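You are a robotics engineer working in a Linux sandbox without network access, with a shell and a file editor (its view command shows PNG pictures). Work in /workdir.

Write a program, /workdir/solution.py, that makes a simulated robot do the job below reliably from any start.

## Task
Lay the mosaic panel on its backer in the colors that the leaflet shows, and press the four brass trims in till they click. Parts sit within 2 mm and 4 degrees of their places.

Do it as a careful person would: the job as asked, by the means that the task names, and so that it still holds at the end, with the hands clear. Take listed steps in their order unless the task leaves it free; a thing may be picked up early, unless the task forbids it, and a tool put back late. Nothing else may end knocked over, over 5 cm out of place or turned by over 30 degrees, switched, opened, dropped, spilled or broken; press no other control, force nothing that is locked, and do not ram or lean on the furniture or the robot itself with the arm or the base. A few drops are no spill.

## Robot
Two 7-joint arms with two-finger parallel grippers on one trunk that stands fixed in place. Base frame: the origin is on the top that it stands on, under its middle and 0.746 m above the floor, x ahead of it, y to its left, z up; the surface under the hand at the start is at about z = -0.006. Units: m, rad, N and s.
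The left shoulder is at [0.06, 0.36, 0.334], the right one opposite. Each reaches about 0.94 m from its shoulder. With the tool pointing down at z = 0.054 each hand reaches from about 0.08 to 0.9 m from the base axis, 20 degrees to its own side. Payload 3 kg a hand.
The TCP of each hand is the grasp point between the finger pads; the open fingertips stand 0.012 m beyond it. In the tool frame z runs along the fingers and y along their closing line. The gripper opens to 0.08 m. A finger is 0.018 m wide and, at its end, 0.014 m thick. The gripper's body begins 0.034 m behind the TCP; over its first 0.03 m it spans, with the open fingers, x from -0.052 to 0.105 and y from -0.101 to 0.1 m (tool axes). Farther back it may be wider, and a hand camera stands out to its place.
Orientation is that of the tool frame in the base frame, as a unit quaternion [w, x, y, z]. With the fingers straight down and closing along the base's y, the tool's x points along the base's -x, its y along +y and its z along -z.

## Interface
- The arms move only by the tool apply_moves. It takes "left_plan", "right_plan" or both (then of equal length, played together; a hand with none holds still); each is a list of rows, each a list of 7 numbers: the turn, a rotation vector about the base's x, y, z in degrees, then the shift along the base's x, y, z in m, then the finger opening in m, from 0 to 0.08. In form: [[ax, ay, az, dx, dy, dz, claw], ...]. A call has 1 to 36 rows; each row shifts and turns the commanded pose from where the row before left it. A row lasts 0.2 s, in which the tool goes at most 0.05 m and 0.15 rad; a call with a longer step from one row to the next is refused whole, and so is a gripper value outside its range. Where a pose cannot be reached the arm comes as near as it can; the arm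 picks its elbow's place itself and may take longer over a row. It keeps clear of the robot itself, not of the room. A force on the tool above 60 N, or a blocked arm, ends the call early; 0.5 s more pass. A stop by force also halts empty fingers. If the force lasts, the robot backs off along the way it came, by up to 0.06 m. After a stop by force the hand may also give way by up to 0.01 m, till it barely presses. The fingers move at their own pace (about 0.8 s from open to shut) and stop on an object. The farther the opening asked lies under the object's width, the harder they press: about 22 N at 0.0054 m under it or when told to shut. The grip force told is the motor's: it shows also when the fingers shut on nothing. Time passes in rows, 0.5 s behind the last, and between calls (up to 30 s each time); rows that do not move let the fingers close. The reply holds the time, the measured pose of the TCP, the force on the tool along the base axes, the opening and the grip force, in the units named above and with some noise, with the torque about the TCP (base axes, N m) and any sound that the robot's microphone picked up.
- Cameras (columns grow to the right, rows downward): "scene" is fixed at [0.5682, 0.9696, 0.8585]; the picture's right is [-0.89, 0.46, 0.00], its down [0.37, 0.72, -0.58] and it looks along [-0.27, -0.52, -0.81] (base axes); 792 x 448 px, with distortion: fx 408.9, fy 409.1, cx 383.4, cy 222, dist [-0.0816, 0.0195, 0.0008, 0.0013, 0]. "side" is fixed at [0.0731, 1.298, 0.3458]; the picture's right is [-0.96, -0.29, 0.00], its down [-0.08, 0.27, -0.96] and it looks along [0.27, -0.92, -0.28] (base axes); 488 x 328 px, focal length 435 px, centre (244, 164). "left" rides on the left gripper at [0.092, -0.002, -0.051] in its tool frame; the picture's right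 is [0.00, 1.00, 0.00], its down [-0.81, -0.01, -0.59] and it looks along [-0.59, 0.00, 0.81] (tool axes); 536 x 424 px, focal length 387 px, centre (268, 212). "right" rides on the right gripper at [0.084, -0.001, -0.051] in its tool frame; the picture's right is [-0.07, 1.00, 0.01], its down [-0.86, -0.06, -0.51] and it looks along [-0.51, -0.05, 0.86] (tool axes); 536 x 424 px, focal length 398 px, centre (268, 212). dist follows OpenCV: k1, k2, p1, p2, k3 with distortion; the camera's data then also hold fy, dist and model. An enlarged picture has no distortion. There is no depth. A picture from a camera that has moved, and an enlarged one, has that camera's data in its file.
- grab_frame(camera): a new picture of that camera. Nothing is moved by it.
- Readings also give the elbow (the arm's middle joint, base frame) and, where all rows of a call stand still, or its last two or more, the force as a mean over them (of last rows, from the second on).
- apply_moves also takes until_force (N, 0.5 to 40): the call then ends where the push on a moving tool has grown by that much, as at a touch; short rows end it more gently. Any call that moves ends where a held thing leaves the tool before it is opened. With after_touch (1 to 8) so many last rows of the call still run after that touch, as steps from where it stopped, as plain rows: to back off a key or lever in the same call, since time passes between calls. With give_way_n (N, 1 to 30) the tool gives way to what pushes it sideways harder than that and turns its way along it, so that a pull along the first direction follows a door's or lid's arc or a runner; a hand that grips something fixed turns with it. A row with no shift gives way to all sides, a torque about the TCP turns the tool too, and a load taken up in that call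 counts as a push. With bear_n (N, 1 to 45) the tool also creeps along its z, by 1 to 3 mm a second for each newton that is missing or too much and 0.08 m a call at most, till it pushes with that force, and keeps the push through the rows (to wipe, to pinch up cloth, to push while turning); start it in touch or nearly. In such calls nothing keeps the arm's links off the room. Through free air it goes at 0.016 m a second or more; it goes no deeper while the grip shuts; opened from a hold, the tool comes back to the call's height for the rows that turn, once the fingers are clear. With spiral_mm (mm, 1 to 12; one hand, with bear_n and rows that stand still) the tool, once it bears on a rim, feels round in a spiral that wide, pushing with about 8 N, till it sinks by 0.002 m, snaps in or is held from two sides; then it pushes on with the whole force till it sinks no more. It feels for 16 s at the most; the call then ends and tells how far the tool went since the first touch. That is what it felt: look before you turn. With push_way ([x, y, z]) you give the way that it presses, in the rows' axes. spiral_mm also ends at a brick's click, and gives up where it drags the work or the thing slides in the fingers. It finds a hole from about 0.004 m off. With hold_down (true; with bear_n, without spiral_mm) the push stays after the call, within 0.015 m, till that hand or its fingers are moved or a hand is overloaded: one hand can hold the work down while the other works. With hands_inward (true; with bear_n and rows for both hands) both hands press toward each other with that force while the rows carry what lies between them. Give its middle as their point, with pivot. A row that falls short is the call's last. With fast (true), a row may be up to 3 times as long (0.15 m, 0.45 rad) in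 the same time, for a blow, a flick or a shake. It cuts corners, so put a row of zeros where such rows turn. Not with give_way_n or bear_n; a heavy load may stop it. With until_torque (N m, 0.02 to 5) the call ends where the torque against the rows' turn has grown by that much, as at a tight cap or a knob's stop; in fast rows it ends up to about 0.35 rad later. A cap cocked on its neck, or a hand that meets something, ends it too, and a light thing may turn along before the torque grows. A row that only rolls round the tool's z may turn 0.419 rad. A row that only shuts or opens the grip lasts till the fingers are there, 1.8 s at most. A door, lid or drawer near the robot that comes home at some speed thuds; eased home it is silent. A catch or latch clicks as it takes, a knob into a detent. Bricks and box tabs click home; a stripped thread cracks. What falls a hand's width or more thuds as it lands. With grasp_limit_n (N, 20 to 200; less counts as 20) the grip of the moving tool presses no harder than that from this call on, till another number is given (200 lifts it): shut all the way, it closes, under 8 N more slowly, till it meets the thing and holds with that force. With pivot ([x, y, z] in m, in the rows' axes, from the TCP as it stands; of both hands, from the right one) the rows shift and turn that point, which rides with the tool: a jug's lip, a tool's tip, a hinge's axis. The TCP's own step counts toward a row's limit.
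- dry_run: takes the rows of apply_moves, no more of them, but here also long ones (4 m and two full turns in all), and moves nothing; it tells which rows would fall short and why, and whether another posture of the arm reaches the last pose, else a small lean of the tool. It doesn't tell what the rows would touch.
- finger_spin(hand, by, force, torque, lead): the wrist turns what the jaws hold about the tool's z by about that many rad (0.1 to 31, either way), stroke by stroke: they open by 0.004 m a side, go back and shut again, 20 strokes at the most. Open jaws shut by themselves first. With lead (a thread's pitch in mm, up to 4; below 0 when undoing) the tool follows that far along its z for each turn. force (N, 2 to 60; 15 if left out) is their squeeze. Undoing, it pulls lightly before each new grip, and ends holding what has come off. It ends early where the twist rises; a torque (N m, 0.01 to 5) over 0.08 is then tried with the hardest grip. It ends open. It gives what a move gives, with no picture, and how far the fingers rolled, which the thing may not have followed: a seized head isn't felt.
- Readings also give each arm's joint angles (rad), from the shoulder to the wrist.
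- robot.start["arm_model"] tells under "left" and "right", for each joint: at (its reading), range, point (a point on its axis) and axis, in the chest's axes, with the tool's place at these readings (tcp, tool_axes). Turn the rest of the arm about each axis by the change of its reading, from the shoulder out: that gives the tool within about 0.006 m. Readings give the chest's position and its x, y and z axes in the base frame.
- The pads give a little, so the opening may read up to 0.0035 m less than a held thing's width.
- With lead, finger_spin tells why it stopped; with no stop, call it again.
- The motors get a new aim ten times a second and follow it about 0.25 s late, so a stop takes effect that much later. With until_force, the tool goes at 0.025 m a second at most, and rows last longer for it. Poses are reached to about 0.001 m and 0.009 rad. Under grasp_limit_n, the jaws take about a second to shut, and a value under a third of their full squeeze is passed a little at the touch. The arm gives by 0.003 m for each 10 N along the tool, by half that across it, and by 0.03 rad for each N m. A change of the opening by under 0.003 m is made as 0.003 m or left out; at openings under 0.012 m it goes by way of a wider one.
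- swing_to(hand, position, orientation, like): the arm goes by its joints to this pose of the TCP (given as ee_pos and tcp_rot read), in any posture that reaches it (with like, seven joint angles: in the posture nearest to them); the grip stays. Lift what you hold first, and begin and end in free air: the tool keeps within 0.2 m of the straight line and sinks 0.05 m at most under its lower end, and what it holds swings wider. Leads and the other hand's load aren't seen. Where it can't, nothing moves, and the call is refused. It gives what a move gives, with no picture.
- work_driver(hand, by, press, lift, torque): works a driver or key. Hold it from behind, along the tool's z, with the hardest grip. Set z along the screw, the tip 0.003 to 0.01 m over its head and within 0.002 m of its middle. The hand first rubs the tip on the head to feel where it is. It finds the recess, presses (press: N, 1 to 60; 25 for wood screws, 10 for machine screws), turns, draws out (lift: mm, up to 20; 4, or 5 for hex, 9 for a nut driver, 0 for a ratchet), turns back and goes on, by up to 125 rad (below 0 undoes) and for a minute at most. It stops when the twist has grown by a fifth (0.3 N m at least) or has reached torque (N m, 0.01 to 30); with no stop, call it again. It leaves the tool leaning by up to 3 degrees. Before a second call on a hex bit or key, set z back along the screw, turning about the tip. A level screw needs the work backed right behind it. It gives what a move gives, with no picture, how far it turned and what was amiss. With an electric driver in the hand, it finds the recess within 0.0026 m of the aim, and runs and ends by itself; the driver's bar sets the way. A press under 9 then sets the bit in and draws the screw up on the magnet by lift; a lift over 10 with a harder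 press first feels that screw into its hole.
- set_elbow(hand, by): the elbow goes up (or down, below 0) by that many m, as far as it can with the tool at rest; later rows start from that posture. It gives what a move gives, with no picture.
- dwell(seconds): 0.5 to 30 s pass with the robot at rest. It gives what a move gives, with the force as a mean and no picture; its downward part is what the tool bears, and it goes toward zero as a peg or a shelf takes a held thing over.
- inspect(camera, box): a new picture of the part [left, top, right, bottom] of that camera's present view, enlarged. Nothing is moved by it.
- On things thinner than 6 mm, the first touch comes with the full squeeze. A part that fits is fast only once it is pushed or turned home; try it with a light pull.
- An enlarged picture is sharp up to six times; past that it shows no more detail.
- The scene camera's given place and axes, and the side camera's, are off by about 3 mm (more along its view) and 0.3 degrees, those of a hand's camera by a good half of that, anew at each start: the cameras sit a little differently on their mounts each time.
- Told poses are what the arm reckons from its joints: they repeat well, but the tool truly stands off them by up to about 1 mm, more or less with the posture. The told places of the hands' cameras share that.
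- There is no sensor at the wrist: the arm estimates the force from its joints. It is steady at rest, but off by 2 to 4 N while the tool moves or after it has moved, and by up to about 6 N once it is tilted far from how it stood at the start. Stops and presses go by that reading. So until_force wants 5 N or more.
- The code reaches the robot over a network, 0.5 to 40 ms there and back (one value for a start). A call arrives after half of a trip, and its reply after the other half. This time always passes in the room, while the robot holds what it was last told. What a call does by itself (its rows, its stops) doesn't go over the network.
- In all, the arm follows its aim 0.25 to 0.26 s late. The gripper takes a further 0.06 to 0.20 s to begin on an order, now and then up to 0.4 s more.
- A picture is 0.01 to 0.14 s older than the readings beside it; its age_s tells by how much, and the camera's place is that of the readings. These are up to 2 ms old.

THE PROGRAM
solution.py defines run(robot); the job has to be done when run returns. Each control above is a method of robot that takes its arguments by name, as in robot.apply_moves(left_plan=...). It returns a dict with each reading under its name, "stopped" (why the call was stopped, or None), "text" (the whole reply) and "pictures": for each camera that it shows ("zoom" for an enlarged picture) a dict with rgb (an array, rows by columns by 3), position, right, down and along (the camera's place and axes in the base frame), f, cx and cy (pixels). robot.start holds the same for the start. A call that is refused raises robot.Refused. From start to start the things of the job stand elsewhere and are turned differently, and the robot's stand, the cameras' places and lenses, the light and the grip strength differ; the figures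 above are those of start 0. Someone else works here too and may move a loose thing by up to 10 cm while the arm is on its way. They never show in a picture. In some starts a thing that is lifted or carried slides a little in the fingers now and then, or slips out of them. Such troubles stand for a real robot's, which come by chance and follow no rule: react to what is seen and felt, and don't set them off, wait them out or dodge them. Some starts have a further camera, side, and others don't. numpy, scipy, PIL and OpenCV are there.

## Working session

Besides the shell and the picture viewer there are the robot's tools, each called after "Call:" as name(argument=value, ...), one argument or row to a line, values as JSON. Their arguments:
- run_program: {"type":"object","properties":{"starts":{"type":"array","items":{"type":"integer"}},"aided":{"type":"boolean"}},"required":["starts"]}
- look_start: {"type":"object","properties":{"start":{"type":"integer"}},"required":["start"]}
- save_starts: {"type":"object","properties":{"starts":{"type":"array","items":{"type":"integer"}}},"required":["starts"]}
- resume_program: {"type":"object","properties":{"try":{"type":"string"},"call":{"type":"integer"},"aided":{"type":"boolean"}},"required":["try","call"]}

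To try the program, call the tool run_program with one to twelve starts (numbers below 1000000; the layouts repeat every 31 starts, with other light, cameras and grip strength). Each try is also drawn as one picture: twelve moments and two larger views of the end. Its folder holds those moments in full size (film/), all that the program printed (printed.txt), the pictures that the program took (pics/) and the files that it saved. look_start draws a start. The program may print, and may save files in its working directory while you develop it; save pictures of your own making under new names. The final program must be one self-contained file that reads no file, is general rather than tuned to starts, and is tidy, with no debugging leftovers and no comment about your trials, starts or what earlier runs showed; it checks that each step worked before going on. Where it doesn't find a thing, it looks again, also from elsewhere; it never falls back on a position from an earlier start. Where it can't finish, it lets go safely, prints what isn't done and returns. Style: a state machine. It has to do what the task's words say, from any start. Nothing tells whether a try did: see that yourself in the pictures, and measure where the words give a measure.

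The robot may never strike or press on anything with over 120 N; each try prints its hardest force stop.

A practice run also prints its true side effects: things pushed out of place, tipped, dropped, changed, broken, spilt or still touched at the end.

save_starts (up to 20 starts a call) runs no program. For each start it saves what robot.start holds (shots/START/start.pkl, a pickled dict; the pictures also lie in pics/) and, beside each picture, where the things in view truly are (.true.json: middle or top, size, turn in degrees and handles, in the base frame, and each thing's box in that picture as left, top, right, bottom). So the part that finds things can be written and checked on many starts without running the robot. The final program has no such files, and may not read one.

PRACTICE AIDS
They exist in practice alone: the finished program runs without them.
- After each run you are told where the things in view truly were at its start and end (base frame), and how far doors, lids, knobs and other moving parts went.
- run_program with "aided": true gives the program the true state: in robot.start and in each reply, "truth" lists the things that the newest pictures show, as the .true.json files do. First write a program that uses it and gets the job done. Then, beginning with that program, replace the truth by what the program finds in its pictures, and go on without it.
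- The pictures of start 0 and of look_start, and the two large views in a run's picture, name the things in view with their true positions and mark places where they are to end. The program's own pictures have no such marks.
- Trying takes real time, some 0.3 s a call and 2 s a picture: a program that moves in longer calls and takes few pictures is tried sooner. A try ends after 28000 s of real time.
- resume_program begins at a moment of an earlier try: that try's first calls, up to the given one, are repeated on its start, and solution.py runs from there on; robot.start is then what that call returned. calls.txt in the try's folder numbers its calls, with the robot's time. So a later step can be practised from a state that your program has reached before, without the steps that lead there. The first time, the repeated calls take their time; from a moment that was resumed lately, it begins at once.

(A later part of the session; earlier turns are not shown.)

Call:
run_program(
  starts=[1,2,3,6,7,8,9],
  aided=true,
)

```text
start 1: the program ran to its end; ended at 3182 s after 1864 calls; force stops 3, the hardest at 65 N; side effects: none; picture: runs/030_start1/film.png
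truly, at the start (base frame, m): ribbed backer middle [0.355, -0.121, 0.002], turned -93.0 degrees; long white tile middle [0.436, 0.084, -0.001], turned 67.0 degrees; short black tile middle [0.35, -0.362, -0.001], turned -114.0 degrees; medium brown tile middle [0.46, 0.199, -0.001], turned -89.0 degrees; medium green tile middle [0.268, 0.26, -0.001], turned -86.0 degrees; long brown tile middle [0.416, -0.341, -0.001], turned -87.0 degrees; short white tile middle [0.236, -0.317, -0.001], turned -116.0 degrees; short brown tile middle [0.118, -0.206, -0.001], turned -141.0 degrees; medium white tile middle [0.131, 0.16, -0.001], turned -75.0 degrees; long black tile middle [0.273, 0.126, -0.001], turned 85.0 degrees; long green tile middle [0.392, 0.127, -0.001], turned -100.0 degrees; medium black tile middle [0.228, 0.127, -0.001], turned -100.0 degrees; short brown tile middle [0.285, -0.299, -0.001], turned -93.0 degrees; medium brown tile middle [0.347, 0.258, -0.001], turned -96.0 degrees; short green tile middle [0.386, 0.232, -0.001], turned -98.0 degrees; long white tile middle [0.318, 0.092, -0.001], turned -94.0 degrees
truly, at the end (base frame, m): ribbed backer middle [0.357, -0.12, 0.002], turned -93.0 degrees; long white tile middle [0.436, 0.084, -0.001], turned 67.0 degrees; short black tile middle [0.35, -0.362, -0.001], turned -114.0 degrees; medium brown tile middle [0.46, 0.199, -0.001], turned -89.0 degrees; medium green tile middle [0.268, 0.26, -0.001], turned -86.0 degrees; long brown tile middle [0.416, -0.341, -0.001], turned -87.0 degrees; short white tile middle [0.236, -0.317, -0.001], turned -116.0 degrees; short brown tile middle [0.118, -0.206, -0.001], turned -141.0 degrees; medium white tile middle [0.131, 0.16, -0.001], turned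 -75.0 degrees; long black tile middle [0.273, 0.126, -0.001], turned 85.0 degrees; long green tile middle [0.392, 0.127, -0.001], turned -100.0 degrees; medium black tile middle [0.228, 0.127, -0.001], turned -100.0 degrees; short brown tile middle [0.285, -0.299, -0.001], turned -93.0 degrees; medium brown tile middle [0.347, 0.258, -0.001], turned -96.0 degrees; short green tile middle [0.386, 0.232, -0.001], turned -98.0 degrees; long white tile middle [0.33, 0.129, 0.005], turned -93.0 degrees
4 2513 put: the part did not come down on the table; 3115 latch: the brass short trim of step 7 has not clicked; 3182 Not done: brass short trim of step 7, brass long trim o

start 2: the program ran to its end; ended at 1468 s after 997 calls; force stops 0; side effects: none; picture: runs/030_start2/film.png
truly, at the start (base frame, m): ribbed backer middle [0.361, 0.415, -0.002], turned -90.0 degrees; long white tile middle [0.277, 0.784, -0.005], turned 96.0 degrees; short black tile middle [0.312, 0.177, -0.005], turned -38.0 degrees; medium brown tile middle [0.37, 0.789, -0.005], turned -82.0 degrees; medium green tile middle [0.42, 0.807, -0.005], turned -89.0 degrees; long brown tile middle [0.147, 0.637, -0.005], turned -92.0 degrees; short white tile middle [0.376, 0.193, -0.005], turned -90.0 degrees; short brown tile middle [0.15, 0.227, -0.005], turned -105.0 degrees; medium white tile middle [0.12, 0.76, -0.005], turned -86.0 degrees; long black tile middle [0.426, 0.644, -0.005], turned -82.0 degrees; long green tile middle [0.224, 0.621, -0.005], turned -119.0 degrees; medium black tile middle [0.324, 0.801, -0.005], turned -84.0 degrees; short brown tile middle [0.264, 0.224, -0.005], turned -78.0 degrees; medium brown tile middle [0.352, 0.659, -0.005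], turned 122.0 degrees; short green tile middle [0.417, 0.237, -0.005], turned -93.0 degrees; long white tile middle [0.293, 0.64, -0.005], turned -88.0 degrees
truly, at the end (base frame, m): ribbed backer middle [0.348, 0.418, -0.002], turned -90.0 degrees; long white tile middle [0.294, 0.354, 0.007], turned -90.0 degrees; short black tile middle [0.402, 0.406, 0.007], turned 90.0 degrees; medium brown tile middle [0.294, 0.495, 0.007], turned -90.0 degrees; medium green tile middle [0.375, 0.495, 0.007], turned -90.0 degrees; long brown tile middle [0.376, 0.406, 0.007], turned -90.0 degrees; short white tile middle [0.375, 0.33, 0.007], turned -90.0 degrees; short brown tile middle [0.321, 0.329, 0.007], turned -90.0 degrees; medium white tile middle [0.349, 0.444, 0.007], turned -90.0 degrees; long black tile middle [0.348, 0.354, 0.007], turned -90.0 degrees; long green tile middle [0.321, 0.483, 0.007], turned -90.0 degrees; medium black tile middle [0.321, 0.393, 0.007], turned 90.0 degrees; short brown tile middle [0.348, 0.508, 0.007], turned -90.0 degrees; medium brown tile middle [0.402, 0.341, 0.007], turned 90.0 degrees; short green tile middle [0.294, 0.431, 0.007], turned -90.0 degrees; long white tile middle [0.402, 0.483, 0.007], turned -90.0 degrees
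5 1165 latch: the brass short trim of step 7 has not clicked; 1309 place: the fingers felt nothing under them; 1468 The mosaic is laid and all four trims have clicked.

start 3: the program crashed; ended at 384 s after 252 calls; force stops 0; side effects: none; picture: runs/030_start3/film.png
truly, at the start (base frame, m): ribbed backer middle [0.405, 0.46, 0.007], turned -95.0 degrees; long white tile middle [0.478, 0.691, 0.004], turned -102.0 degrees; short black tile middle [0.31, 0.257, 0.004], turned -93.0 degrees; medium brown tile middle [0.434, 0.813, 0.004], turned 100.0 degrees; medium green tile middle [0.514, 0.816, 0.004], turned -108.0 degrees; long brown tile middle [0.229, 0.674, 0.004], turned -111.0 degrees; short white tile middle [0.324, 0.789, 0.004], turned 107.0 degrees; short brown tile middle [0.261, 0.265, 0.004], turned -105.0 degrees; medium white tile middle [0.4, 0.244, 0.004], turned 91.0 degrees; long black tile middle [0.384, 0.835, 0.004], turned -94.0 degrees; long green tile middle [0.309, 0.689, 0.004], turned -105.0 degrees; medium black tile middle [0.155, 0.265, 0.004], turned -90.0 degrees; short brown tile middle [0.222, 0.83, 0.004], turned 50.0 degrees; medium brown tile middle [0.417, 0.669, 0.004], turned -99.0 degrees; short green tile middle [0.449, 0.231, 0.004], turned -103.0 degrees; long white tile middle [0.36, 0.708, 0.004], turned -100.0 degrees
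truly, at the end (base frame, m): ribbed backer middle [0.405, 0.46, 0.007], turned -95.0 degrees; long white tile middle [0.478, 0.691, 0.004], turned -102.0 degrees; short black tile middle [0.31, 0.257, 0.004], turned -93.0 degrees; medium brown tile middle [0.434, 0.813, 0.004], turned 100.0 degrees; medium green tile middle [0.514, 0.816, 0.004], turned -108.0 degrees; long brown tile middle [0.351, 0.169, 0.011], turned 85.0 degrees; short white tile middle [0.324, 0.789, 0.004], turned 107.0 degrees; short brown tile middle [0.261, 0.265, 0.004], turned -105.0 degrees; medium white tile middle [0.4, 0.244, 0.004], turned 91.0 degrees; long black tile middle [0.384, 0.835, 0.004], turned -94.0 degrees; long green tile middle [0.309, 0.689, 0.004], turned -105.0 degrees; medium black tile middle [0.155, 0.265, 0.004], turned -90.0 degrees; short brown tile middle [0.222, 0.83, 0.004], turned 50.0 degrees; medium brown tile middle [0.417, 0.669, 0.004], turned -99.0 degrees; short green tile middle [0.449, 0.231, 0.004], turned -103.0 degrees; long white tile middle [0.36, 0.708, 0.004], turned -100.0 degrees
0 
Traceback (most recent call last):
  File "solution.py", line 2201, in run
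    Job(_Robot(robot)).run()
    ~~~~~~~~~~~~~~~~~~~~~~^^
  File "solution.py", line 1586, in run
    state = state()
  File "solution.py", line 2154, in g
    try: r = f(j)
             ~^^^
  File "solution.py", line 1869, in tip_over
    self.set_down(arm, goal, move.end)
    ~~~~~~~~~~~~~^^^^^^^^^^^^^^^^^^^^^
  File "solution.py", line 1902, in set_down
    arm.aim((goal.pose * arm.load.pose.inverse()).raised(HOVER), like)
                         ^^^^^^^^^^^^^
AttributeError: 'NoneType' object has no attribute 'pose'

start 6: the program ran to its end; ended at 1217 s after 833 calls; force stops 0; side effects: none; picture: runs/030_start6/film.png
truly, at the start (base frame, m): ribbed backer middle [0.369, -0.094, -0.002], turned -98.0 degrees; long white tile middle [0.354, 0.259, -0.004], turned 78.0 degrees; short black tile middle [0.239, -0.307, -0.004], turned 80.0 degrees; medium brown tile middle [0.365, 0.157, -0.004], turned -103.0 degrees; medium green tile middle [0.251, 0.104, -0.004], turned -78.0 degrees; long brown tile middle [0.31, 0.283, -0.004], turned -94.0 degrees; short white tile middle [0.366, -0.281, -0.004], turned -93.0 degrees; short brown tile middle [0.329, -0.364, -0.004], turned -170.0 degrees; medium white tile middle [0.171, 0.271, -0.004], turned -60.0 degrees; long black tile middle [0.259, 0.221, -0.004], turned -67.0 degrees; long green tile middle [0.403, 0.272, -0.004], turned -85.0 degrees; medium black tile middle [0.45, -0.315, -0.004], turned 92.0 degrees; short brown tile middle [0.162, -0.278, -0.004], turned -88.0 degrees; medium brown tile middle [0.441, 0.161, -0.004], turned -94.0 degrees; short green tile middle [0.319, -0.268, -0.004], turned -88.0 degrees; long white tile middle [0.117, 0.088, -0.004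], turned 94.0 degrees
truly, at the end (base frame, m): ribbed backer middle [0.339, -0.097, -0.002], turned -99.0 degrees; long white tile middle [0.398, -0.046, 0.007], turned 81.0 degrees; short black tile middle [0.387, -0.117, 0.007], turned 80.0 degrees; medium brown tile middle [0.377, -0.176, 0.007], turned -100.0 degrees; medium green tile middle [0.375, -0.031, 0.007], turned -99.0 degrees; long brown tile middle [0.362, -0.113, 0.007], turned -99.0 degrees; short white tile middle [0.35, -0.183, 0.007], turned -99.0 degrees; short brown tile middle [0.353, -0.015, 0.007], turned -99.0 degrees; medium white tile middle [0.342, -0.074, 0.007], turned -99.0 degrees; long black tile middle [0.329, -0.156, 0.007], turned -99.0 degrees; long green tile middle [0.324, -0.034, 0.007], turned -99.0 degrees; medium black tile middle [0.31, -0.116, 0.007], turned 81.0 degrees; short brown tile middle [0.301, -0.175, 0.007], turned -100.0 degrees; medium brown tile middle [0.301, -0.019, 0.007], turned -100.0 degrees; short green tile middle [0.291, -0.077, 0.007], turned -100.0 degrees; long white tile middle [0.28, -0.148, 0.007], turned 80.0 degrees
5 520 pick: the white medium tile is not where it was; 643 pick: the black long tile is not where it was; 1217 The mosaic is laid and all four trims have clicked.

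start 7: the program ran to its end; ended at 1383 s after 983 calls; force stops 0; side effects: none; picture: runs/030_start7/film.png
truly, at the start (base frame, m): ribbed backer middle [0.37, -0.079, 0.006], turned -89.0 degrees; long white tile middle [0.381, 0.155, 0.002], turned -81.0 degrees; short black tile middle [0.319, -0.271, 0.002], turned -83.0 degrees; medium brown tile middle [0.441, -0.3, 0.002], turned -92.0 degrees; medium green tile middle [0.387, 0.279, 0.002], turned 80.0 degrees; long brown tile middle [0.189, 0.102, 0.002], turned -89.0 degrees; short white tile middle [0.385, -0.306, 0.002], turned -51.0 degrees; short brown tile middle [0.266, -0.3, 0.002], turned -73.0 degrees; medium white tile middle [0.229, 0.275, 0.002], turned -71.0 degrees; long black tile middle [0.453, 0.137, 0.002], turned -85.0 degrees; long green tile middle [0.235, 0.155, 0.002], turned -83.0 degrees; medium black tile middle [0.307, 0.128, 0.002], turned 78.0 degrees; short brown tile middle [0.135, -0.244, 0.002], turned -82.0 degrees; medium brown tile middle [0.309, 0.286, 0.002], turned -92.0 degrees; short green tile middle [0.081, 0.177, 0.002], turned -88.0 degrees; long white tile middle [0.436, 0.279, 0.002], turned -94.0 degrees
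truly, at the end (base frame, m): ribbed backer middle [0.362, -0.079, 0.006], turned -89.0 degrees; long white tile middle [0.417, -0.009, 0.015], turned -89.0 degrees; short black tile middle [0.42, -0.09, 0.015], turned -89.0 degrees; medium brown tile middle [0.303, 0.002, 0.015], turned -89.0 degrees; medium green tile middle [0.389, 0.004, 0.015], turned 91.0 degrees; long brown tile middle [0.391, -0.092, 0.015], turned -89.0 degrees; short white tile middle [0.393, -0.173, 0.015], turned -89.0 degrees; short brown tile middle [0.36, 0.017, 0.015], turned -89.0 degrees; medium white tile middle [0.362, -0.052, 0.015], turned 91.0 degrees; long black tile middle [0.364, -0.148, 0.015], turned -89.0 degrees; long green tile middle [0.331, -0.011, 0.015], turned -89.0 degrees; medium black tile middle [0.333, -0.106, 0.015], turned 91.0 degrees; short brown tile middle [0.336, -0.175, 0.015], turned -88.0 degrees; medium brown tile middle [0.421, -0.16, 0.015], turned -89.0 degrees; short green tile middle [0.304, -0.067, 0.015], turned 91.0 degrees; long white tile middle [0.306, -0.149, 0.015], turned -89.0 degrees
9 940 place: stopped (left hand): the held thing left the tool; 1011 place: stopped (right hand): the held thing left the to; 1383 The mosaic is laid and all four trims have clicked.

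start 8: the program ran to its end; ended at 972 s after 708 calls; force stops 0; side effects: none; picture: runs/030_start8/film.png
truly, at the start (base frame, m): ribbed backer middle [0.404, 0.4, 0.004], turned -95.0 degrees; long white tile middle [0.389, 0.757, 0.001], turned 75.0 degrees; short black tile middle [0.346, 0.196, 0.001], turned -94.0 degrees; medium brown tile middle [0.43, 0.602, 0.001], turned 84.0 degrees; medium green tile middle [0.234, 0.785, 0.001], turned 56.0 degrees; long brown tile middle [0.387, 0.622, 0.001], turned 90.0 degrees; short white tile middle [0.401, 0.206, 0.001], turned -108.0 degrees; short brown tile middle [0.265, 0.163, 0.001], turned -108.0 degrees; medium white tile middle [0.297, 0.619, 0.001], turned -103.0 degrees; long black tile middle [0.513, 0.737, 0.001], turned 76.0 degrees; long green tile middle [0.495, 0.613, 0.001], turned -111.0 degrees; medium black tile middle [0.325, 0.71, 0.001], turned -84.0 degrees; short brown tile middle [0.437, 0.148, 0.001], turned 119.0 degrees; medium brown tile middle [0.435, 0.732, 0.001], turned -120.0 degrees; short green tile middle [0.197, 0.232, 0.001], turned 86.0 degrees; long white tile middle [0.232, 0.626, 0.001], turned 84.0 degrees
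truly, at the end (base frame, m): ribbed backer middle [0.395, 0.402, 0.004], turned -96.0 degrees; long white tile middle [0.457, 0.463, 0.013], turned 84.0 degrees; short black tile middle [0.449, 0.383, 0.013], turned -96.0 degrees; medium brown tile middle [0.347, 0.487, 0.013], turned 84.0 degrees; medium green tile middle [0.431, 0.479, 0.013], turned 84.0 degrees; long brown tile middle [0.422, 0.386, 0.013], turned 84.0 degrees; short white tile middle [0.413, 0.307, 0.013], turned -95.0 degrees; short brown tile middle [0.405, 0.494, 0.013], turned -95.0 degrees; medium white tile middle [0.398, 0.428, 0.013], turned -96.0 degrees; long black tile middle [0.388, 0.336, 0.013], turned 84.0 degrees; long green tile middle [0.375, 0.471, 0.013], turned -96.0 degrees; medium black tile middle [0.364, 0.379, 0.013], turned -96.0 degrees; short brown tile middle [0.358, 0.313, 0.013], turned 85.0 degrees; medium brown tile middle [0.443, 0.317, 0.013], turned -96.0 degrees; short green tile middle [0.341, 0.42, 0.013], turned 85.0 degrees; long white tile middle [0.333, 0.341, 0.013], turned 84.0 degrees
1 972 The mosaic is laid and all four trims have clicked.

start 9: the program ran to its end; ended at 1453 s after 998 calls; force stops 0; side effects: none; picture: runs/030_start9/film.png
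truly, at the start (base frame, m): ribbed backer middle [0.355, -0.058, 0.005], turned -88.0 degrees; long white tile middle [0.289, 0.159, 0.002], turned 92.0 degrees; short black tile middle [0.071, -0.167, 0.002], turned -75.0 degrees; medium brown tile middle [0.231, 0.328, 0.002], turned -71.0 degrees; medium green tile middle [0.42, 0.301, 0.002], turned -96.0 degrees; long brown tile middle [0.37, -0.424, 0.002], turned -152.0 degrees; short white tile middle [0.268, -0.284, 0.002], turned -70.0 degrees; short brown tile middle [0.382, -0.247, 0.002], turned -78.0 degrees; medium white tile middle [0.043, 0.168, 0.002], turned -128.0 degrees; long black tile middle [0.415, 0.145, 0.002], turned -96.0 degrees; long green tile middle [0.3, 0.309, 0.002], turned 100.0 degrees; medium black tile middle [0.364, 0.28, 0.002], turned -80.0 degrees; short brown tile middle [0.373, -0.32, 0.002], turned -113.0 degrees; medium brown tile middle [0.338, 0.153, 0.002], turned 109.0 degrees; short green tile middle [0.32, -0.294, 0.002], turned -113.0 degrees; long white tile middle [0.247, 0.142, 0.002], turned 97.0 degrees
truly, at the end (base frame, m): ribbed backer middle [0.338, -0.057, 0.005], turned -89.0 degrees; long white tile middle [0.391, 0.007, 0.014], turned 91.0 degrees; short black tile middle [0.392, -0.069, 0.014], turned 91.0 degrees; medium brown tile middle [0.284, 0.018, 0.014], turned -89.0 degrees; medium green tile middle [0.363, 0.019, 0.014], turned -89.0 degrees; long brown tile middle [0.366, -0.069, 0.014], turned -89.0 degrees; short white tile middle [0.366, -0.145, 0.014], turned -89.0 degrees; short brown tile middle [0.313, -0.145, 0.014], turned -89.0 degrees; medium white tile middle [0.338, -0.032, 0.014], turned -89.0 degrees; long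 black tile middle [0.339, -0.121, 0.014], turned -89.0 degrees; long green tile middle [0.311, 0.006, 0.014], turned 91.0 degrees; medium black tile middle [0.312, -0.082, 0.014], turned -89.0 degrees; short brown tile middle [0.336, 0.03, 0.014], turned -89.0 degrees; medium brown tile middle [0.393, -0.132, 0.014], turned 91.0 degrees; short green tile middle [0.285, -0.046, 0.014], turned -89.0 degrees; long white tile middle [0.286, -0.122, 0.014], turned 91.0 degrees
4 606 pick: the mat is out of sight; 1152 put: the part did not come down on the table; 1453 The mosaic is laid and all four trims have clicked.
```

```bash
cd /workdir && ls && wc -l src/*.py && cat src/h_job.py
```

```text
am.py
build.sh
cal.pkl
dbg.py
dbg_side.py
dev.py
dims.py
dims2.py
dryq.pkl
ed.py
ex1.py
ex10.py
ex11.py
ex12.py
ex2.py
ex3.py
ex4.py
ex5.py
ex6.py
ex7.py
ex8.py
ex9.py
lay.pkl
lg.sh
lib0.py
log.txt
m1.png
m2.png
mklay.py
mock.py
mont.py
o1.txt
o2.txt
o30.txt
o42.pkl
ov.py
ov0.png
ov1.png
ov2.png
ov2.py
ov3.png
pics
runs
shots
showd.py
solution.py
src
start0
t1.py
t10.py
t11.py
t12.py
t13.py
t14.py
t15.py
t16.py
t17.py
t18.py
t19.py
t2.py
t20.py
t21.py
t22.py
t23.py
t24.py
t25.py
t26.py
t27.py
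t28.py
t29.py
t3.py
t30.py
t31.py
t32.py
t33.py
t34.py
t35.py
t36.py
t37.py
t38.py
t39.py
t4.py
t40.py
t41.py
t42.py
t43.py
t44.py
t45.py
t46.py
t47.py
t48.py
t49.py
t5.py
t6.py
t7.py
t8.py
t9.py
tdraw.py
tplan.py
ways.pkl
   153 src/a_base.py
   118 src/b_kin.py
   282 src/c_motion.py
   122 src/d_kit.py
   367 src/e_vision.py
   207 src/f_find.py
   295 src/g_plan.py
   539 src/h_job.py
  2083 total
# --------------------------------------------------------------------------
# The job
# --------------------------------------------------------------------------

SIDEWAYS = np.radians([90, -90])
STEEP = np.radians(-25)           # with this lean a hand's camera looks nearly straight down
GAUGE_VIEWS = ((90, 0, 0.24), (90, -25, 0.17), (180, 0, 0.26), (-90, 0, 0.16), (-90, -25, 0.27),
               (-135, 0, 0.3), (-110, 10, 0.24), (135, 0, 0.3))     # yaw, lean, distance
TILE_GRIP, TRIM_GRIP = 3.5 * MM, 4.5 * MM         # how far down its sides the fingers hold a part
MOST_SETBACKS, MOST_MOVES = 14, 40                # with no slot filled in between
MOST_TRIES = 5                                    # at a stray part that does not move


class Job:
    """The state machine. Each state is a method that returns the next state.

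    clear > find > scout > gauge > survey > choose, and from there:
        pick > place > seat or latch > choose      lays a tile or a trim
        pick > put > choose, or drag > choose      makes room
        fish > put, or shove                       rescues a part that has fallen onto something
        fish > tip_over, or fish > hand_over > put rights a part that has fallen onto its side
        inspect > finish                           when all slots are filled
    A Setback in any state leads to let_go > regain > search > choose.
    """

    def __init__(self, robot):
        self.robot, self.room = robot, Room()
        self.arms = left, right = [Arm(robot, name, self.room) for name in HANDS]
        left.other, right.other = right, left
        self.backer = self.bench = self.mat_tint = self.move = None
        self.slots, self.parts = [], []
        self.suspect = []                         # places where a missing part may lie
        self.rescued = []                         # places where a stray part was tackled
        self.slid = np.zeros(3)                   # how far the robot has slid the backer
        self.setbacks = self.moves = 0
        self.surveyed = self.inspected = False

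    def run(self):
        state = self.clear
        while state:
            try:
                state = state()
            except (Setback, self.robot.Refused) as trouble:
                print(f"{state.__name__}: {trouble}")
                self.setbacks += 1
                state = self.let_go

    # Looking

    def look(self, point, distance, yaws, leans, arm=None, near=None):
        """A view of a point from the handiest of the given sides."""
        options = []
        for one, yaw, (rank, lean) in itertools.product([arm] if arm else self.arms, yaws, enumerate(leans)):
            for q, strain in zip(*one.vantage(np.asarray(point, float), distance, yaw, lean)):
                way = np.abs(q - one.joints).max() if near is None else 4 * np.abs(q - near).max()
                options.append((strain + 0.3 * way + 0.6 * rank, one, q))
        if not options:
            raise OutOfReach("no camera can be brought there")
        _, arm, q = min(options, key=lambda option: option[0])
        arm.go(q)
        return arm.snap()

    def scan(self, ys):
        """Views from high above along the table; after each setback they are taken from a little elsewhere."""
        dx, dy = 0.04 * np.sin(2.4 * self.setbacks), 0.08 * np.sin(1.3 * self.setbacks)
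        for arm in self.arms:
            arm.set_fingers(FULL_OPEN)
        for y in ys:
            with suppress(OutOfReach):
                yield self.look([0.3 + dx, y + dy, self.room.table], 0.46, SIDEWAYS, [STEEP, 0])

    def circle(self, point, distance):
        """Views of a point from three sides."""
        for arm in self.arms:
            arm.set_fingers(FULL_OPEN)
        for yaw in np.radians([75, 180, -75]) + 0.4 * np.sin(2.4 * self.setbacks):
            for far in (distance, distance + 0.07, 0.45):
                with suppress(OutOfReach):
                    yield self.look(point, far, yaw + np.radians([0, -30, 30]), [STEEP / 4, -STEEP / 3, STEEP])
                    break

    def grey(self, view):
        """How the backer's grey looks in a view."""
        return mat_colour(view, self.backer) / self.mat_tint

    def sizes(self, kinds):
        return {kind: SIZES[kind] * self.backer.scale for kind in kinds}

    def open_slots(self):
        return [slot for slot in self.slots if not slot.filled]

    def laid(self):
        return [self.backer.seat(slot) for slot in self.slots if slot.filled]

    def planner(self):
        return Planner(self.arms, self.backer, self.laid(), self.parts, self.bench)

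    def missing(self):
        """The kinds and colours of which fewer loose parts are known than are needed."""
        return list(Counter((slot.kind, slot.colour) for slot in self.open_slots())
                    - Counter((part.kind, part.colour) for part in self.parts))

    def track_backer(self, arm=None):
        """Look at the whole backer and bring its pose up to date. Gives the view."""
        view = self.look(self.backer.box.pose.pos, 0.36, ALL_ROUND, [STEEP, 0], arm)
        for reach in (4 * MM, 12 * MM):
            backer, score = fit_backer(view, self.backer, self.slots, [], reach, (reach, FIXED, 8 * reach, FIXED))
            if score > 0.72:
                self.backer = backer
                return view
        raise Setback("the backer is not where it was")

    def track_part(self, part, arm, near):
        """Look at a part from close by and bring its pose up to date."""
        box = part.box
        leans = [0, STEEP, -STEEP] if part.kind in TILES else [STEEP, 0, -STEEP]
        view = self.look(box.pose.pos, 0.1 + 0.95 * box.size[0], box.pose.yaw + ALL_ROUND, leans, arm, near)
        found = find_parts(view, {part.kind: box.size}, box.pose.pos - box.size[2] / 2 * UP, box.size[0] / 2 + 0.04,
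                           self.grey(view), lambda other: np.linalg.norm(other.pose.pos - box.pose.pos) < 0.02)
        if not found or colour_gap(found[0].tint, TINTS[part.colour]) > 0.35:
            raise Setback(f"the {part.colour} {part.kind} is not where it was")
        part.box = found[0].box
        return float(np.abs(part.box.pose.pos - box.pose.pos).max())

    # States: getting to know the table

    def clear(self):
        """Lift both hands over the leaflet stands and take them aside."""
        for arm in self.arms:
            arm.rise(max(0.0, 0.36 - arm.pose.pos[2]))
        for arm in self.arms:
            arm.park()
        return self.find

    def find(self):
        """Search the table for the backer, outward from its last place or from the middle."""
        first = self.backer.pose.pos[1] if self.backer else 0.05
        scales = [self.backer.scale] if self.bench else np.arange(0.84, 1.17, 0.015)
        for view in self.scan(first + 0.14 * np.array([0, -1, 1, 2, 3, -2, -3, 4, -4, 5, -5])):
            if backer := find_backer(view, self.room.table, scales):
                self.backer = backer
                if self.bench:
                    return self.regain
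                self.mat_tint = mat_colour(view, backer) / view.usual_colour(backer.face())
                return self.scout
        raise Setback("the backer is nowhere to be seen")

    def scout(self):
        """See where the leaflet stands begin, and read the leaflet."""
        y = self.backer.pose.pos[1]
        views = list(self.scan(y + np.linspace(0.36, -0.36, 5)))
        self.room.foot_y, self.room.foot_x = find_stands(views, self.backer)
        self.room.ends = find_ends(views, self.backer, self.room)
        readings = [rows for view in views for rows in read_leaflet(view)]
        for at in y + np.array([-0.2, -0.1, 0.1, 0.3, -0.4]):
            rows = max(readings, key=readings.count, default=None)
            if readings.count(rows) > 1:
                self.slots = make_slots(rows)
                return self.gauge
            readings += read_leaflet(self.look([self.room.foot(at), at, 0.05], 0.38, ALL_ROUND[3:6], [0]))
        raise Setback("the leaflet cannot be read")

    def gauge(self):
        """Measure the backer's size and height, and how the cameras truly sit on the hands."""
        first, second = sorted(self.arms, key=lambda arm: np.linalg.norm(arm.model.shoulder - self.backer.pose.pos))
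        views = list(itertools.islice(self.gauge_views(first), 5))
        _, backer = calibrate(views, self.backer, (0.02, 0.02, 0.05, 0.03))
        crest = backer.to_world([0, ROW_PITCH / 2, PLATE[2] + RIB_HIGH])
        error = self.feel(first, crest, backer.pose.yaw + np.delete(ALL_ROUND, [0, 4]), 12 * MM)
        first.rise(0.04)
        if abs(error) > 5 * MM:
            raise Setback("the backer is not at the height at which it was seen")
        first.mount, self.backer = calibrate(views, backer.changed([0, 0, error, 0, 0]), (0.02, 0.3 * MM, 0.05, 0.03))
        self.room.table = self.backer.pose.pos[2]
        views = list(itertools.islice(self.gauge_views(second), 5))
        if len(views) > 2:
            second.mount, _ = calibrate(views, self.backer, (0.7 * MM, 0.5 * MM, 0.003, 0.001))
        self.bench = Box(flat_pose(0.37, self.backer.pose.pos[1] + 0.03, self.room.table, 0), np.array([0.5, 0.8, 0]))
        return self.survey

    def gauge_views(self, arm):
        """One arm's views of the backer from many sides; where its middle is too far off, of its nearer end."""
        middle = self.backer.box.pose.pos
        nearer = np.array([0, np.sign(arm.model.shoulder[1] - middle[1]), 0])
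        for yaw, lean, distance in GAUGE_VIEWS:
            for by in (0, 0.06, 0.12):
                with suppress(OutOfReach):
                    yield self.look(middle + by * nearer, distance, np.radians([yaw]), np.radians([lean]), arm)
                    break

    def feel(self, arm, point, yaws, depth):
        """Touch down on a point with the shut fingers; gives how much higher than the point they stop."""
        poses = [tool_pose(point + TIP * UP, yaw) for yaw in yaws]
        q, strain = map(np.concatenate, zip(*(arm.postures([pose, pose.raised(HOVER)]) for pose in poses)))
        if not len(q):
            raise OutOfReach("the hand has no room there")
        arm.set_fingers(0)
        arm.go(q[np.argmin(strain + 0.3 * np.abs(q - arm.joints).max(1))])
        return arm.touch(point[2] - depth) - point[2]

    def survey(self):
        """Find a loose part on the table for each open slot."""
        slots, backer, table, y = self.open_slots(), self.backer, self.room.table, self.bench.pose.pos[1]
        sizes = self.sizes({slot.kind for slot in slots})

        def on_table(box):
            return (box.gap(backer.box) > -4 * MM and self.room.stand_gap(box) > -0.015
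                    and self.room.inside(box.pose.pos) > -0.06)

        sightings = []
        for stations in (np.linspace(-0.39, 0.36, 6), np.linspace(0.44, -0.46, 7)):
            for view in self.scan(y + stations):
                sightings += find_parts(view, sizes, aim_point(view, table), 0.33, self.grey(view), on_table)
            self.parts = merge_parts(sightings, slots)
            if not self.missing():
                break
        self.surveyed = True
        self.suspect = [*backer.to_world([[-0.06, 0, 0], [0.06, 0, 0]]),
                        *self.bench.pose.to_world([[x, dy, 0] for dy in (0.2, 0.36, -0.25, -0.4) for x in (0.04, -0.14)])]
        return self.search

    def search(self):
        """Look closely at the next suspect place for parts that are missing."""
        missing = self.missing()
        if not missing or not self.suspect:
            return self.choose
        place, sizes = np.append(self.suspect.pop(0)[:2], self.room.table), self.sizes(SIZES)
        radius = 0.1 + max(sizes[kind][0] for kind, _ in missing) / 2
        views = list(self.circle(place, 0.12 + radius))
        for kind, colour in missing if len(views) > 1 else []:
            seats = [self.backer.seat(slot) for slot in self.open_slots() if (slot.kind, slot.colour) == (kind, colour)]
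            box, score = find_stray(views, list(map(self.grey, views)), sizes[kind], colour, place, radius,
                                    seats, self.may_lie)
            if score > 0.62:
                self.parts.append(fallen_part(kind, colour, box, self.room.table))
        return self.search

    def may_lie(self, box, slack):
        """Whether a missing part can lie like this."""
        solids = [self.backer.box.shifted(-RIB_HIGH * UP), *self.laid(), *(part.box for part in self.parts)]
        return (self.room.stand_gap(box) > -0.015 and self.tries_at(box) < MOST_TRIES
                and can_rest(box, solids, self.room.table, slack))

    def tries_at(self, box):
        return sum(np.linalg.norm(place - box.pose.pos) < 5 * MM for place in self.rescued)

    def choose(self):
        """Decide on the next move: the leaflet's steps go in their order, then the backer goes back to its place."""
        planner = self.planner()
        slots = [slot for slot in self.open_slots() if slot.step == self.open_slots()[0].step]
        self.move, self.moves = None, self.moves + 1
        if self.moves > MOST_MOVES:
            return self.finish
        for part in self.parts:
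            if part.stray:
                self.rescued.append(part.box.pose.pos)
                moves = itertools.cycle(filter(None, planner.rescues(part, slots)))
                self.move = next(itertools.islice(moves, self.tries_at(part.box) - 1, None), None)
                if not self.move:
                    self.parts.remove(part)
                    raise Setback(f"the fallen {part.kind} is out of reach")
                return self.shove if self.move.drags else self.tip_over if self.move.tips else self.fish
        if slots and not self.surveyed and (self.missing() or self.setbacks > 1):
            return self.survey
        if slots:
            self.move = planner.next_move(slots)
        elif np.linalg.norm(self.slid) > 0.035:
            self.move = planner.first_step(lambda: planner.slides_by(-self.slid))
        else:
            return self.inspect
        return self.drag if self.move.drags else self.pick

    # States: moving things

    def pick(self):
        """Grip the chosen part and lift it."""
        move, arm, part = self.move, self.move.arm, self.move.part
        planned = part.box
        arm.set_fingers(grip_span(planned, move.grip) + 2 * PLAY)
        if self.track_part(part, arm, move.start) > 4 * MM:
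            return self.choose
        box = part.box = min(half_turns(part.box), key=lambda way: abs(wrap(way.pose.yaw - planned.pose.yaw)))
        arm.aim((box.pose * move.grip).raised(HOVER - box.size[2]), move.start)
        floor = arm.touch(box.bottom - 6 * MM)
        if floor > box.bottom + 3 * MM + FINGER_WIDE / 2 * np.sin(move.grip.tilt):
            raise Setback("something lies under the fingers")
        box = box.shifted((floor - box.bottom) * UP) if move.slot else box
        depth = TILE_GRIP if part.kind in TILES else TRIM_GRIP
        arm.rise_to(box.top - depth if move.slot else floor + 2 * MM)
        self.lift(box)
        self.check_grip()
        return self.place if move.slot else self.put

    def fish(self):
        """Grip a stray part as deeply as the things round it allow, and lift it."""
        move, arm, box = self.move, self.move.arm, self.move.part.box
        arm.set_fingers(grip_span(box, move.grip) + 3 * PLAY)
        arm.aim((box.pose * move.grip).raised(HOVER), move.start)
        if arm.sink(arm.tip - HOVER - (5 if move.tips else 9) * MM):
            arm.rise_to(arm.tip + 0.7 * MM)
        self.lift(box)
        if arm.width < 4 * MM:
            raise Setback(f"the {move.part.kind} was not caught")
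        return self.hand_over if move.then else self.tip_over if move.tips else self.put

    def hand_over(self):
        """Pass the held trim to the other hand."""
        give, take = self.move, self.move.then
        giver, taker, box = give.arm, take.arm, take.part.box
        giver.aim(give.goal.pose * giver.load.pose.inverse(), give.end)
        self.check_grip()
        taker.set_fingers(0.035)
        taker.travel(taker.posture(box.pose * take.grip * flat_pose(0, 0, -0.05, 0), take.start))
        taker.advance(0.05 + 0.75 * box.size[2])
        taker.set_fingers(0)
        self.release(giver)
        giver.advance(-0.07)
        self.move, taker.load = take, Box(taker.pose.inverse() * box.pose, box.size)
        self.check_grip()
        return self.put

    def tip_over(self):
        """Stand the held tile on its edge, lean it over and let it fall onto its face."""
        move, arm, goal = self.move, self.move.arm, self.move.goal
        self.set_down(arm, goal, move.end)
        arm.rise_to(arm.tip + 2 * MM)
        arm.roll(-TIPPING * goal.pose.rot[:, 0], goal.pose.to_world(goal.size * [0, 0.5, -0.5]))
        self.release(arm)
        arm.advance(-0.07)
        self.suspect = [goal.pose.pos]
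        return self.search

    def lift(self, box):
        arm = self.move.arm
        arm.set_fingers(0)
        arm.load = Box(Pose(arm.pose.to_local(box.pose.pos) * [1, 0, 1], self.move.grip.rot.T), box.size)
        self.parts.remove(self.move.part)
        arm.rise(self.room.table + PASSING_HEIGHT + 6 * MM - box.bottom)

    def check_grip(self):
        if not -4 * MM < self.move.arm.width - grip_span(self.move.goal, self.move.grip) < 1.5 * MM:
            raise Setback(f"the {self.move.part.kind} is not held as it should be")

    def put(self):
        """Set the held part down at its new place on the table."""
        move = self.move
        self.set_down(move.arm, move.goal, move.end)
        self.release(move.arm)
        move.arm.rise(0.05)
        if move.part.stray:
            self.suspect = [move.goal.pose.pos]
            return self.search
        self.parts.append(replace(move.part, box=move.goal))
        return self.choose

    @staticmethod
    def set_down(arm, goal, like):
        arm.aim((goal.pose * arm.load.pose.inverse()).raised(HOVER), like)
        expected = arm.tip - HOVER
        if arm.width < 4 * MM or arm.touch(expected - 8 * MM) > expected + 12 * MM:
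            raise Setback("the part did not come down on the table")

    @staticmethod
    def release(arm):
        arm.set_fingers(arm.width + 2 * PLAY + MM)
        arm.load = None

    def drag(self):
        """Slide a part or the backer over the mat under the fingertips."""
        move, part = self.move, self.move.part
        planned, goal = (part or self.backer).box.pose.pos, move.goal.pose.pos
        box = self.track(move.start)
        if np.linalg.norm(box.pose.pos - planned) > 4 * MM:
            return self.choose
        self.slide(box, min(30, (8 if part else 14) + 4 * self.setbacks))
        if part:
            part.box = move.goal
        else:
            self.backer = Backer(self.backer.pose.shifted(goal - box.pose.pos), self.backer.scale)
            self.slid += goal - box.pose.pos
        for pushed in self.planner().blockers(part, [move.goal]):
            self.parts.remove(pushed)
            self.surveyed = False
        move.arm.set_fingers(FULL_OPEN)
        after = self.track(move.end).pose.pos
        self.slid += 0 if part else after - goal
        if np.linalg.norm(after - box.pose.pos) < 4 * MM:
            raise Setback("it would not slide")
        return self.choose

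    def shove(self):
        """Slide a stray part into its seat, or else to where it may be easier to grip."""
        move = self.move
        self.parts.remove(move.part)
        self.slide(move.part.box.levelled(), 6)
        if move.slot:
            return self.seat if move.slot.kind in TILES else self.latch
        self.suspect = [move.goal.pose.pos]
        return self.regain

    def slide(self, box, force):
        move, arm = self.move, self.move.arm
        arm.set_fingers(move.opening)
        arm.aim((Pose(box.pose.pos, move.goal.pose.rot) * move.grip).raised(16 * MM), move.start)
        arm.touch(box.top - 8 * MM)
        jammed = arm.play(arm.rows() * 3 + arm.rows((move.goal.pose.pos - box.pose.pos) * [1, 1, 0], speed=0.035),
                          bear_n=force)
        arm.rise(0.012 if move.slot else 0.05)
        if jammed:
            raise Setback("it would not slide")

    def track(self, near):
        """The box of the thing that is being moved, as it is seen now."""
        if self.move.part:
            self.track_part(self.move.part, self.move.arm, near)
        else:
            self.track_backer(self.move.arm)
        return (self.move.part or self.backer).box

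    def place(self):
        """Bring the held part over its slot, line it up by sight and let it down."""
        move, arm, slot = self.move, self.move.arm, self.move.slot
        arm.aim((move.goal.pose * arm.load.pose.inverse()).raised(HOVER), move.end)
        view = arm.snap()
        self.check_grip()
        held, held_score = fit_held(view, Box(arm.pose * arm.load.pose, arm.load.size))
        if held_score < 0.4 or held.pose.tilt > 0.15:
            raise Setback(f"the {slot.kind} has shifted in the fingers")
        backer, score = locate_backer(view, self.backer, self.slots, [held.grown(MM)])
        if score < 0.7:
            raise Setback("the backer is not where it was")
        self.backer = Backer(flat_pose(*backer.pose.pos[:2], self.room.table, backer.pose.yaw), backer.scale)
        seat = self.backer.seat(slot)
        level = arm.tip - (held.bottom - seat.bottom)
        arm.aim(tool_pose(arm.pose.pos + (seat.pose.pos - held.pose.pos) * [1, 1, 0],
                          arm.pose.yaw + wrap(seat.pose.yaw - arm.pose.yaw, np.pi)), arm.joints)
        lack = arm.touch(level - 5 * MM) - level
        self.check_grip()
        if lack > (6.5 * MM if slot.kind in TILES else 3 * MM):
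            raise Setback(f"the {slot.kind} does not go down into its place")
        if slot.kind in TILES:
            arm.rise_to(arm.tip + 1.2 * MM)
        self.release(arm)
        return self.seat if slot.kind in TILES else self.latch

    def seat(self):
        """Wipe over the tile, which pushes a raised edge in, and feel whether it lies flush."""
        arm, slot = self.move.arm, self.move.slot
        top = self.backer.seat(slot).top
        arm.rise_to(max(arm.tip, top + 1.3 * MM))
        arm.set_fingers(0)
        if arm.width > 4 * MM:
            raise Setback(f"the {slot} stands proud")
        arm.rise(4 * MM)
        if abs(arm.touch(top - 4 * MM) - top) > 1.4 * MM:
            raise Setback(f"the {slot} does not lie flush")
        return self.done_with(slot)

    def latch(self):
        """Press on the trim, ever harder, till it has clicked."""
        arm, slot = self.move.arm, self.move.slot
        top = self.backer.seat(slot).top
        arm.rise(top + 7 * MM - arm.tip)
        arm.set_fingers(0)
        arm.touch(top - 4 * MM)
        for force in (12, 12, 12, 10):
            arm.press(force)
            if (arm.clicked or arm.other.clicked) and abs(arm.tip - top) < 1.4 * MM:
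                return self.done_with(slot)
        raise Setback(f"the {slot} has not clicked")

    def done_with(self, slot):
        arm = self.move.arm
        slot.filled = True
        arm.clicked = arm.other.clicked = False
        self.setbacks = self.moves = 0
        self.rescued.clear()
        arm.rise(0.045)
        return self.choose

    # States: ending

    def inspect(self):
        """Compare the finished panel with the leaflet."""
        view = self.track_backer()
        self.inspected = True
        return self.finish

    def let_go(self):
        """After a setback: put down what is held and lift the hands."""
        for arm in self.arms:
            if arm.load and arm.width > 4 * MM:
                self.unload(arm)
            with suppress(self.robot.Refused):
                self.release(arm)
                arm.rise(max(0.0, self.room.table + 0.07 - arm.tip))
        move, self.move, self.surveyed = self.move, None, False
        if move and move.part in self.parts:
            self.parts.remove(move.part)
            self.suspect = [move.part.box.pose.pos]
        elif move:
            self.suspect = [move.arm.pose.pos]
        if self.setbacks >= MOST_SETBACKS:
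            return self.finish
        return self.regain if self.bench else self.find

    def unload(self, arm):
        """Bring a held part down on a free spot or, if none can be reached, on whatever lies under it."""
        for goal, like in itertools.islice(self.planner().resting_places(arm), 0, 60, 15):
            with suppress(Setback, self.robot.Refused):
                arm.rise(max(0.0, self.room.table + 0.06 - arm.tip))
                if arm.width > 4 * MM:
                    self.set_down(arm, goal, like)
                return
        with suppress(self.robot.Refused):
            arm.roll(np.cross(UP, arm.pose.rot[:, 2]), arm.pose.pos)
            arm.sink(self.room.table)

    def regain(self):
        """See whether the backer is still in its place."""
        try:
            self.track_backer()
        except Setback:
            self.setbacks += 1
            return self.find if self.setbacks < MOST_SETBACKS else self.finish
        return self.search

    def finish(self):
        for arm in self.arms:
            with suppress(Setback, self.robot.Refused):
                arm.park()
        if self.inspected:
            print("The mosaic is laid and all four trims have clicked.")
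        else:
            print("Not done:", ", ".join(map(str, self.open_slots())) or "the last check" if self.slots else "the panel")


def run(robot):
    Job(robot).run()
```

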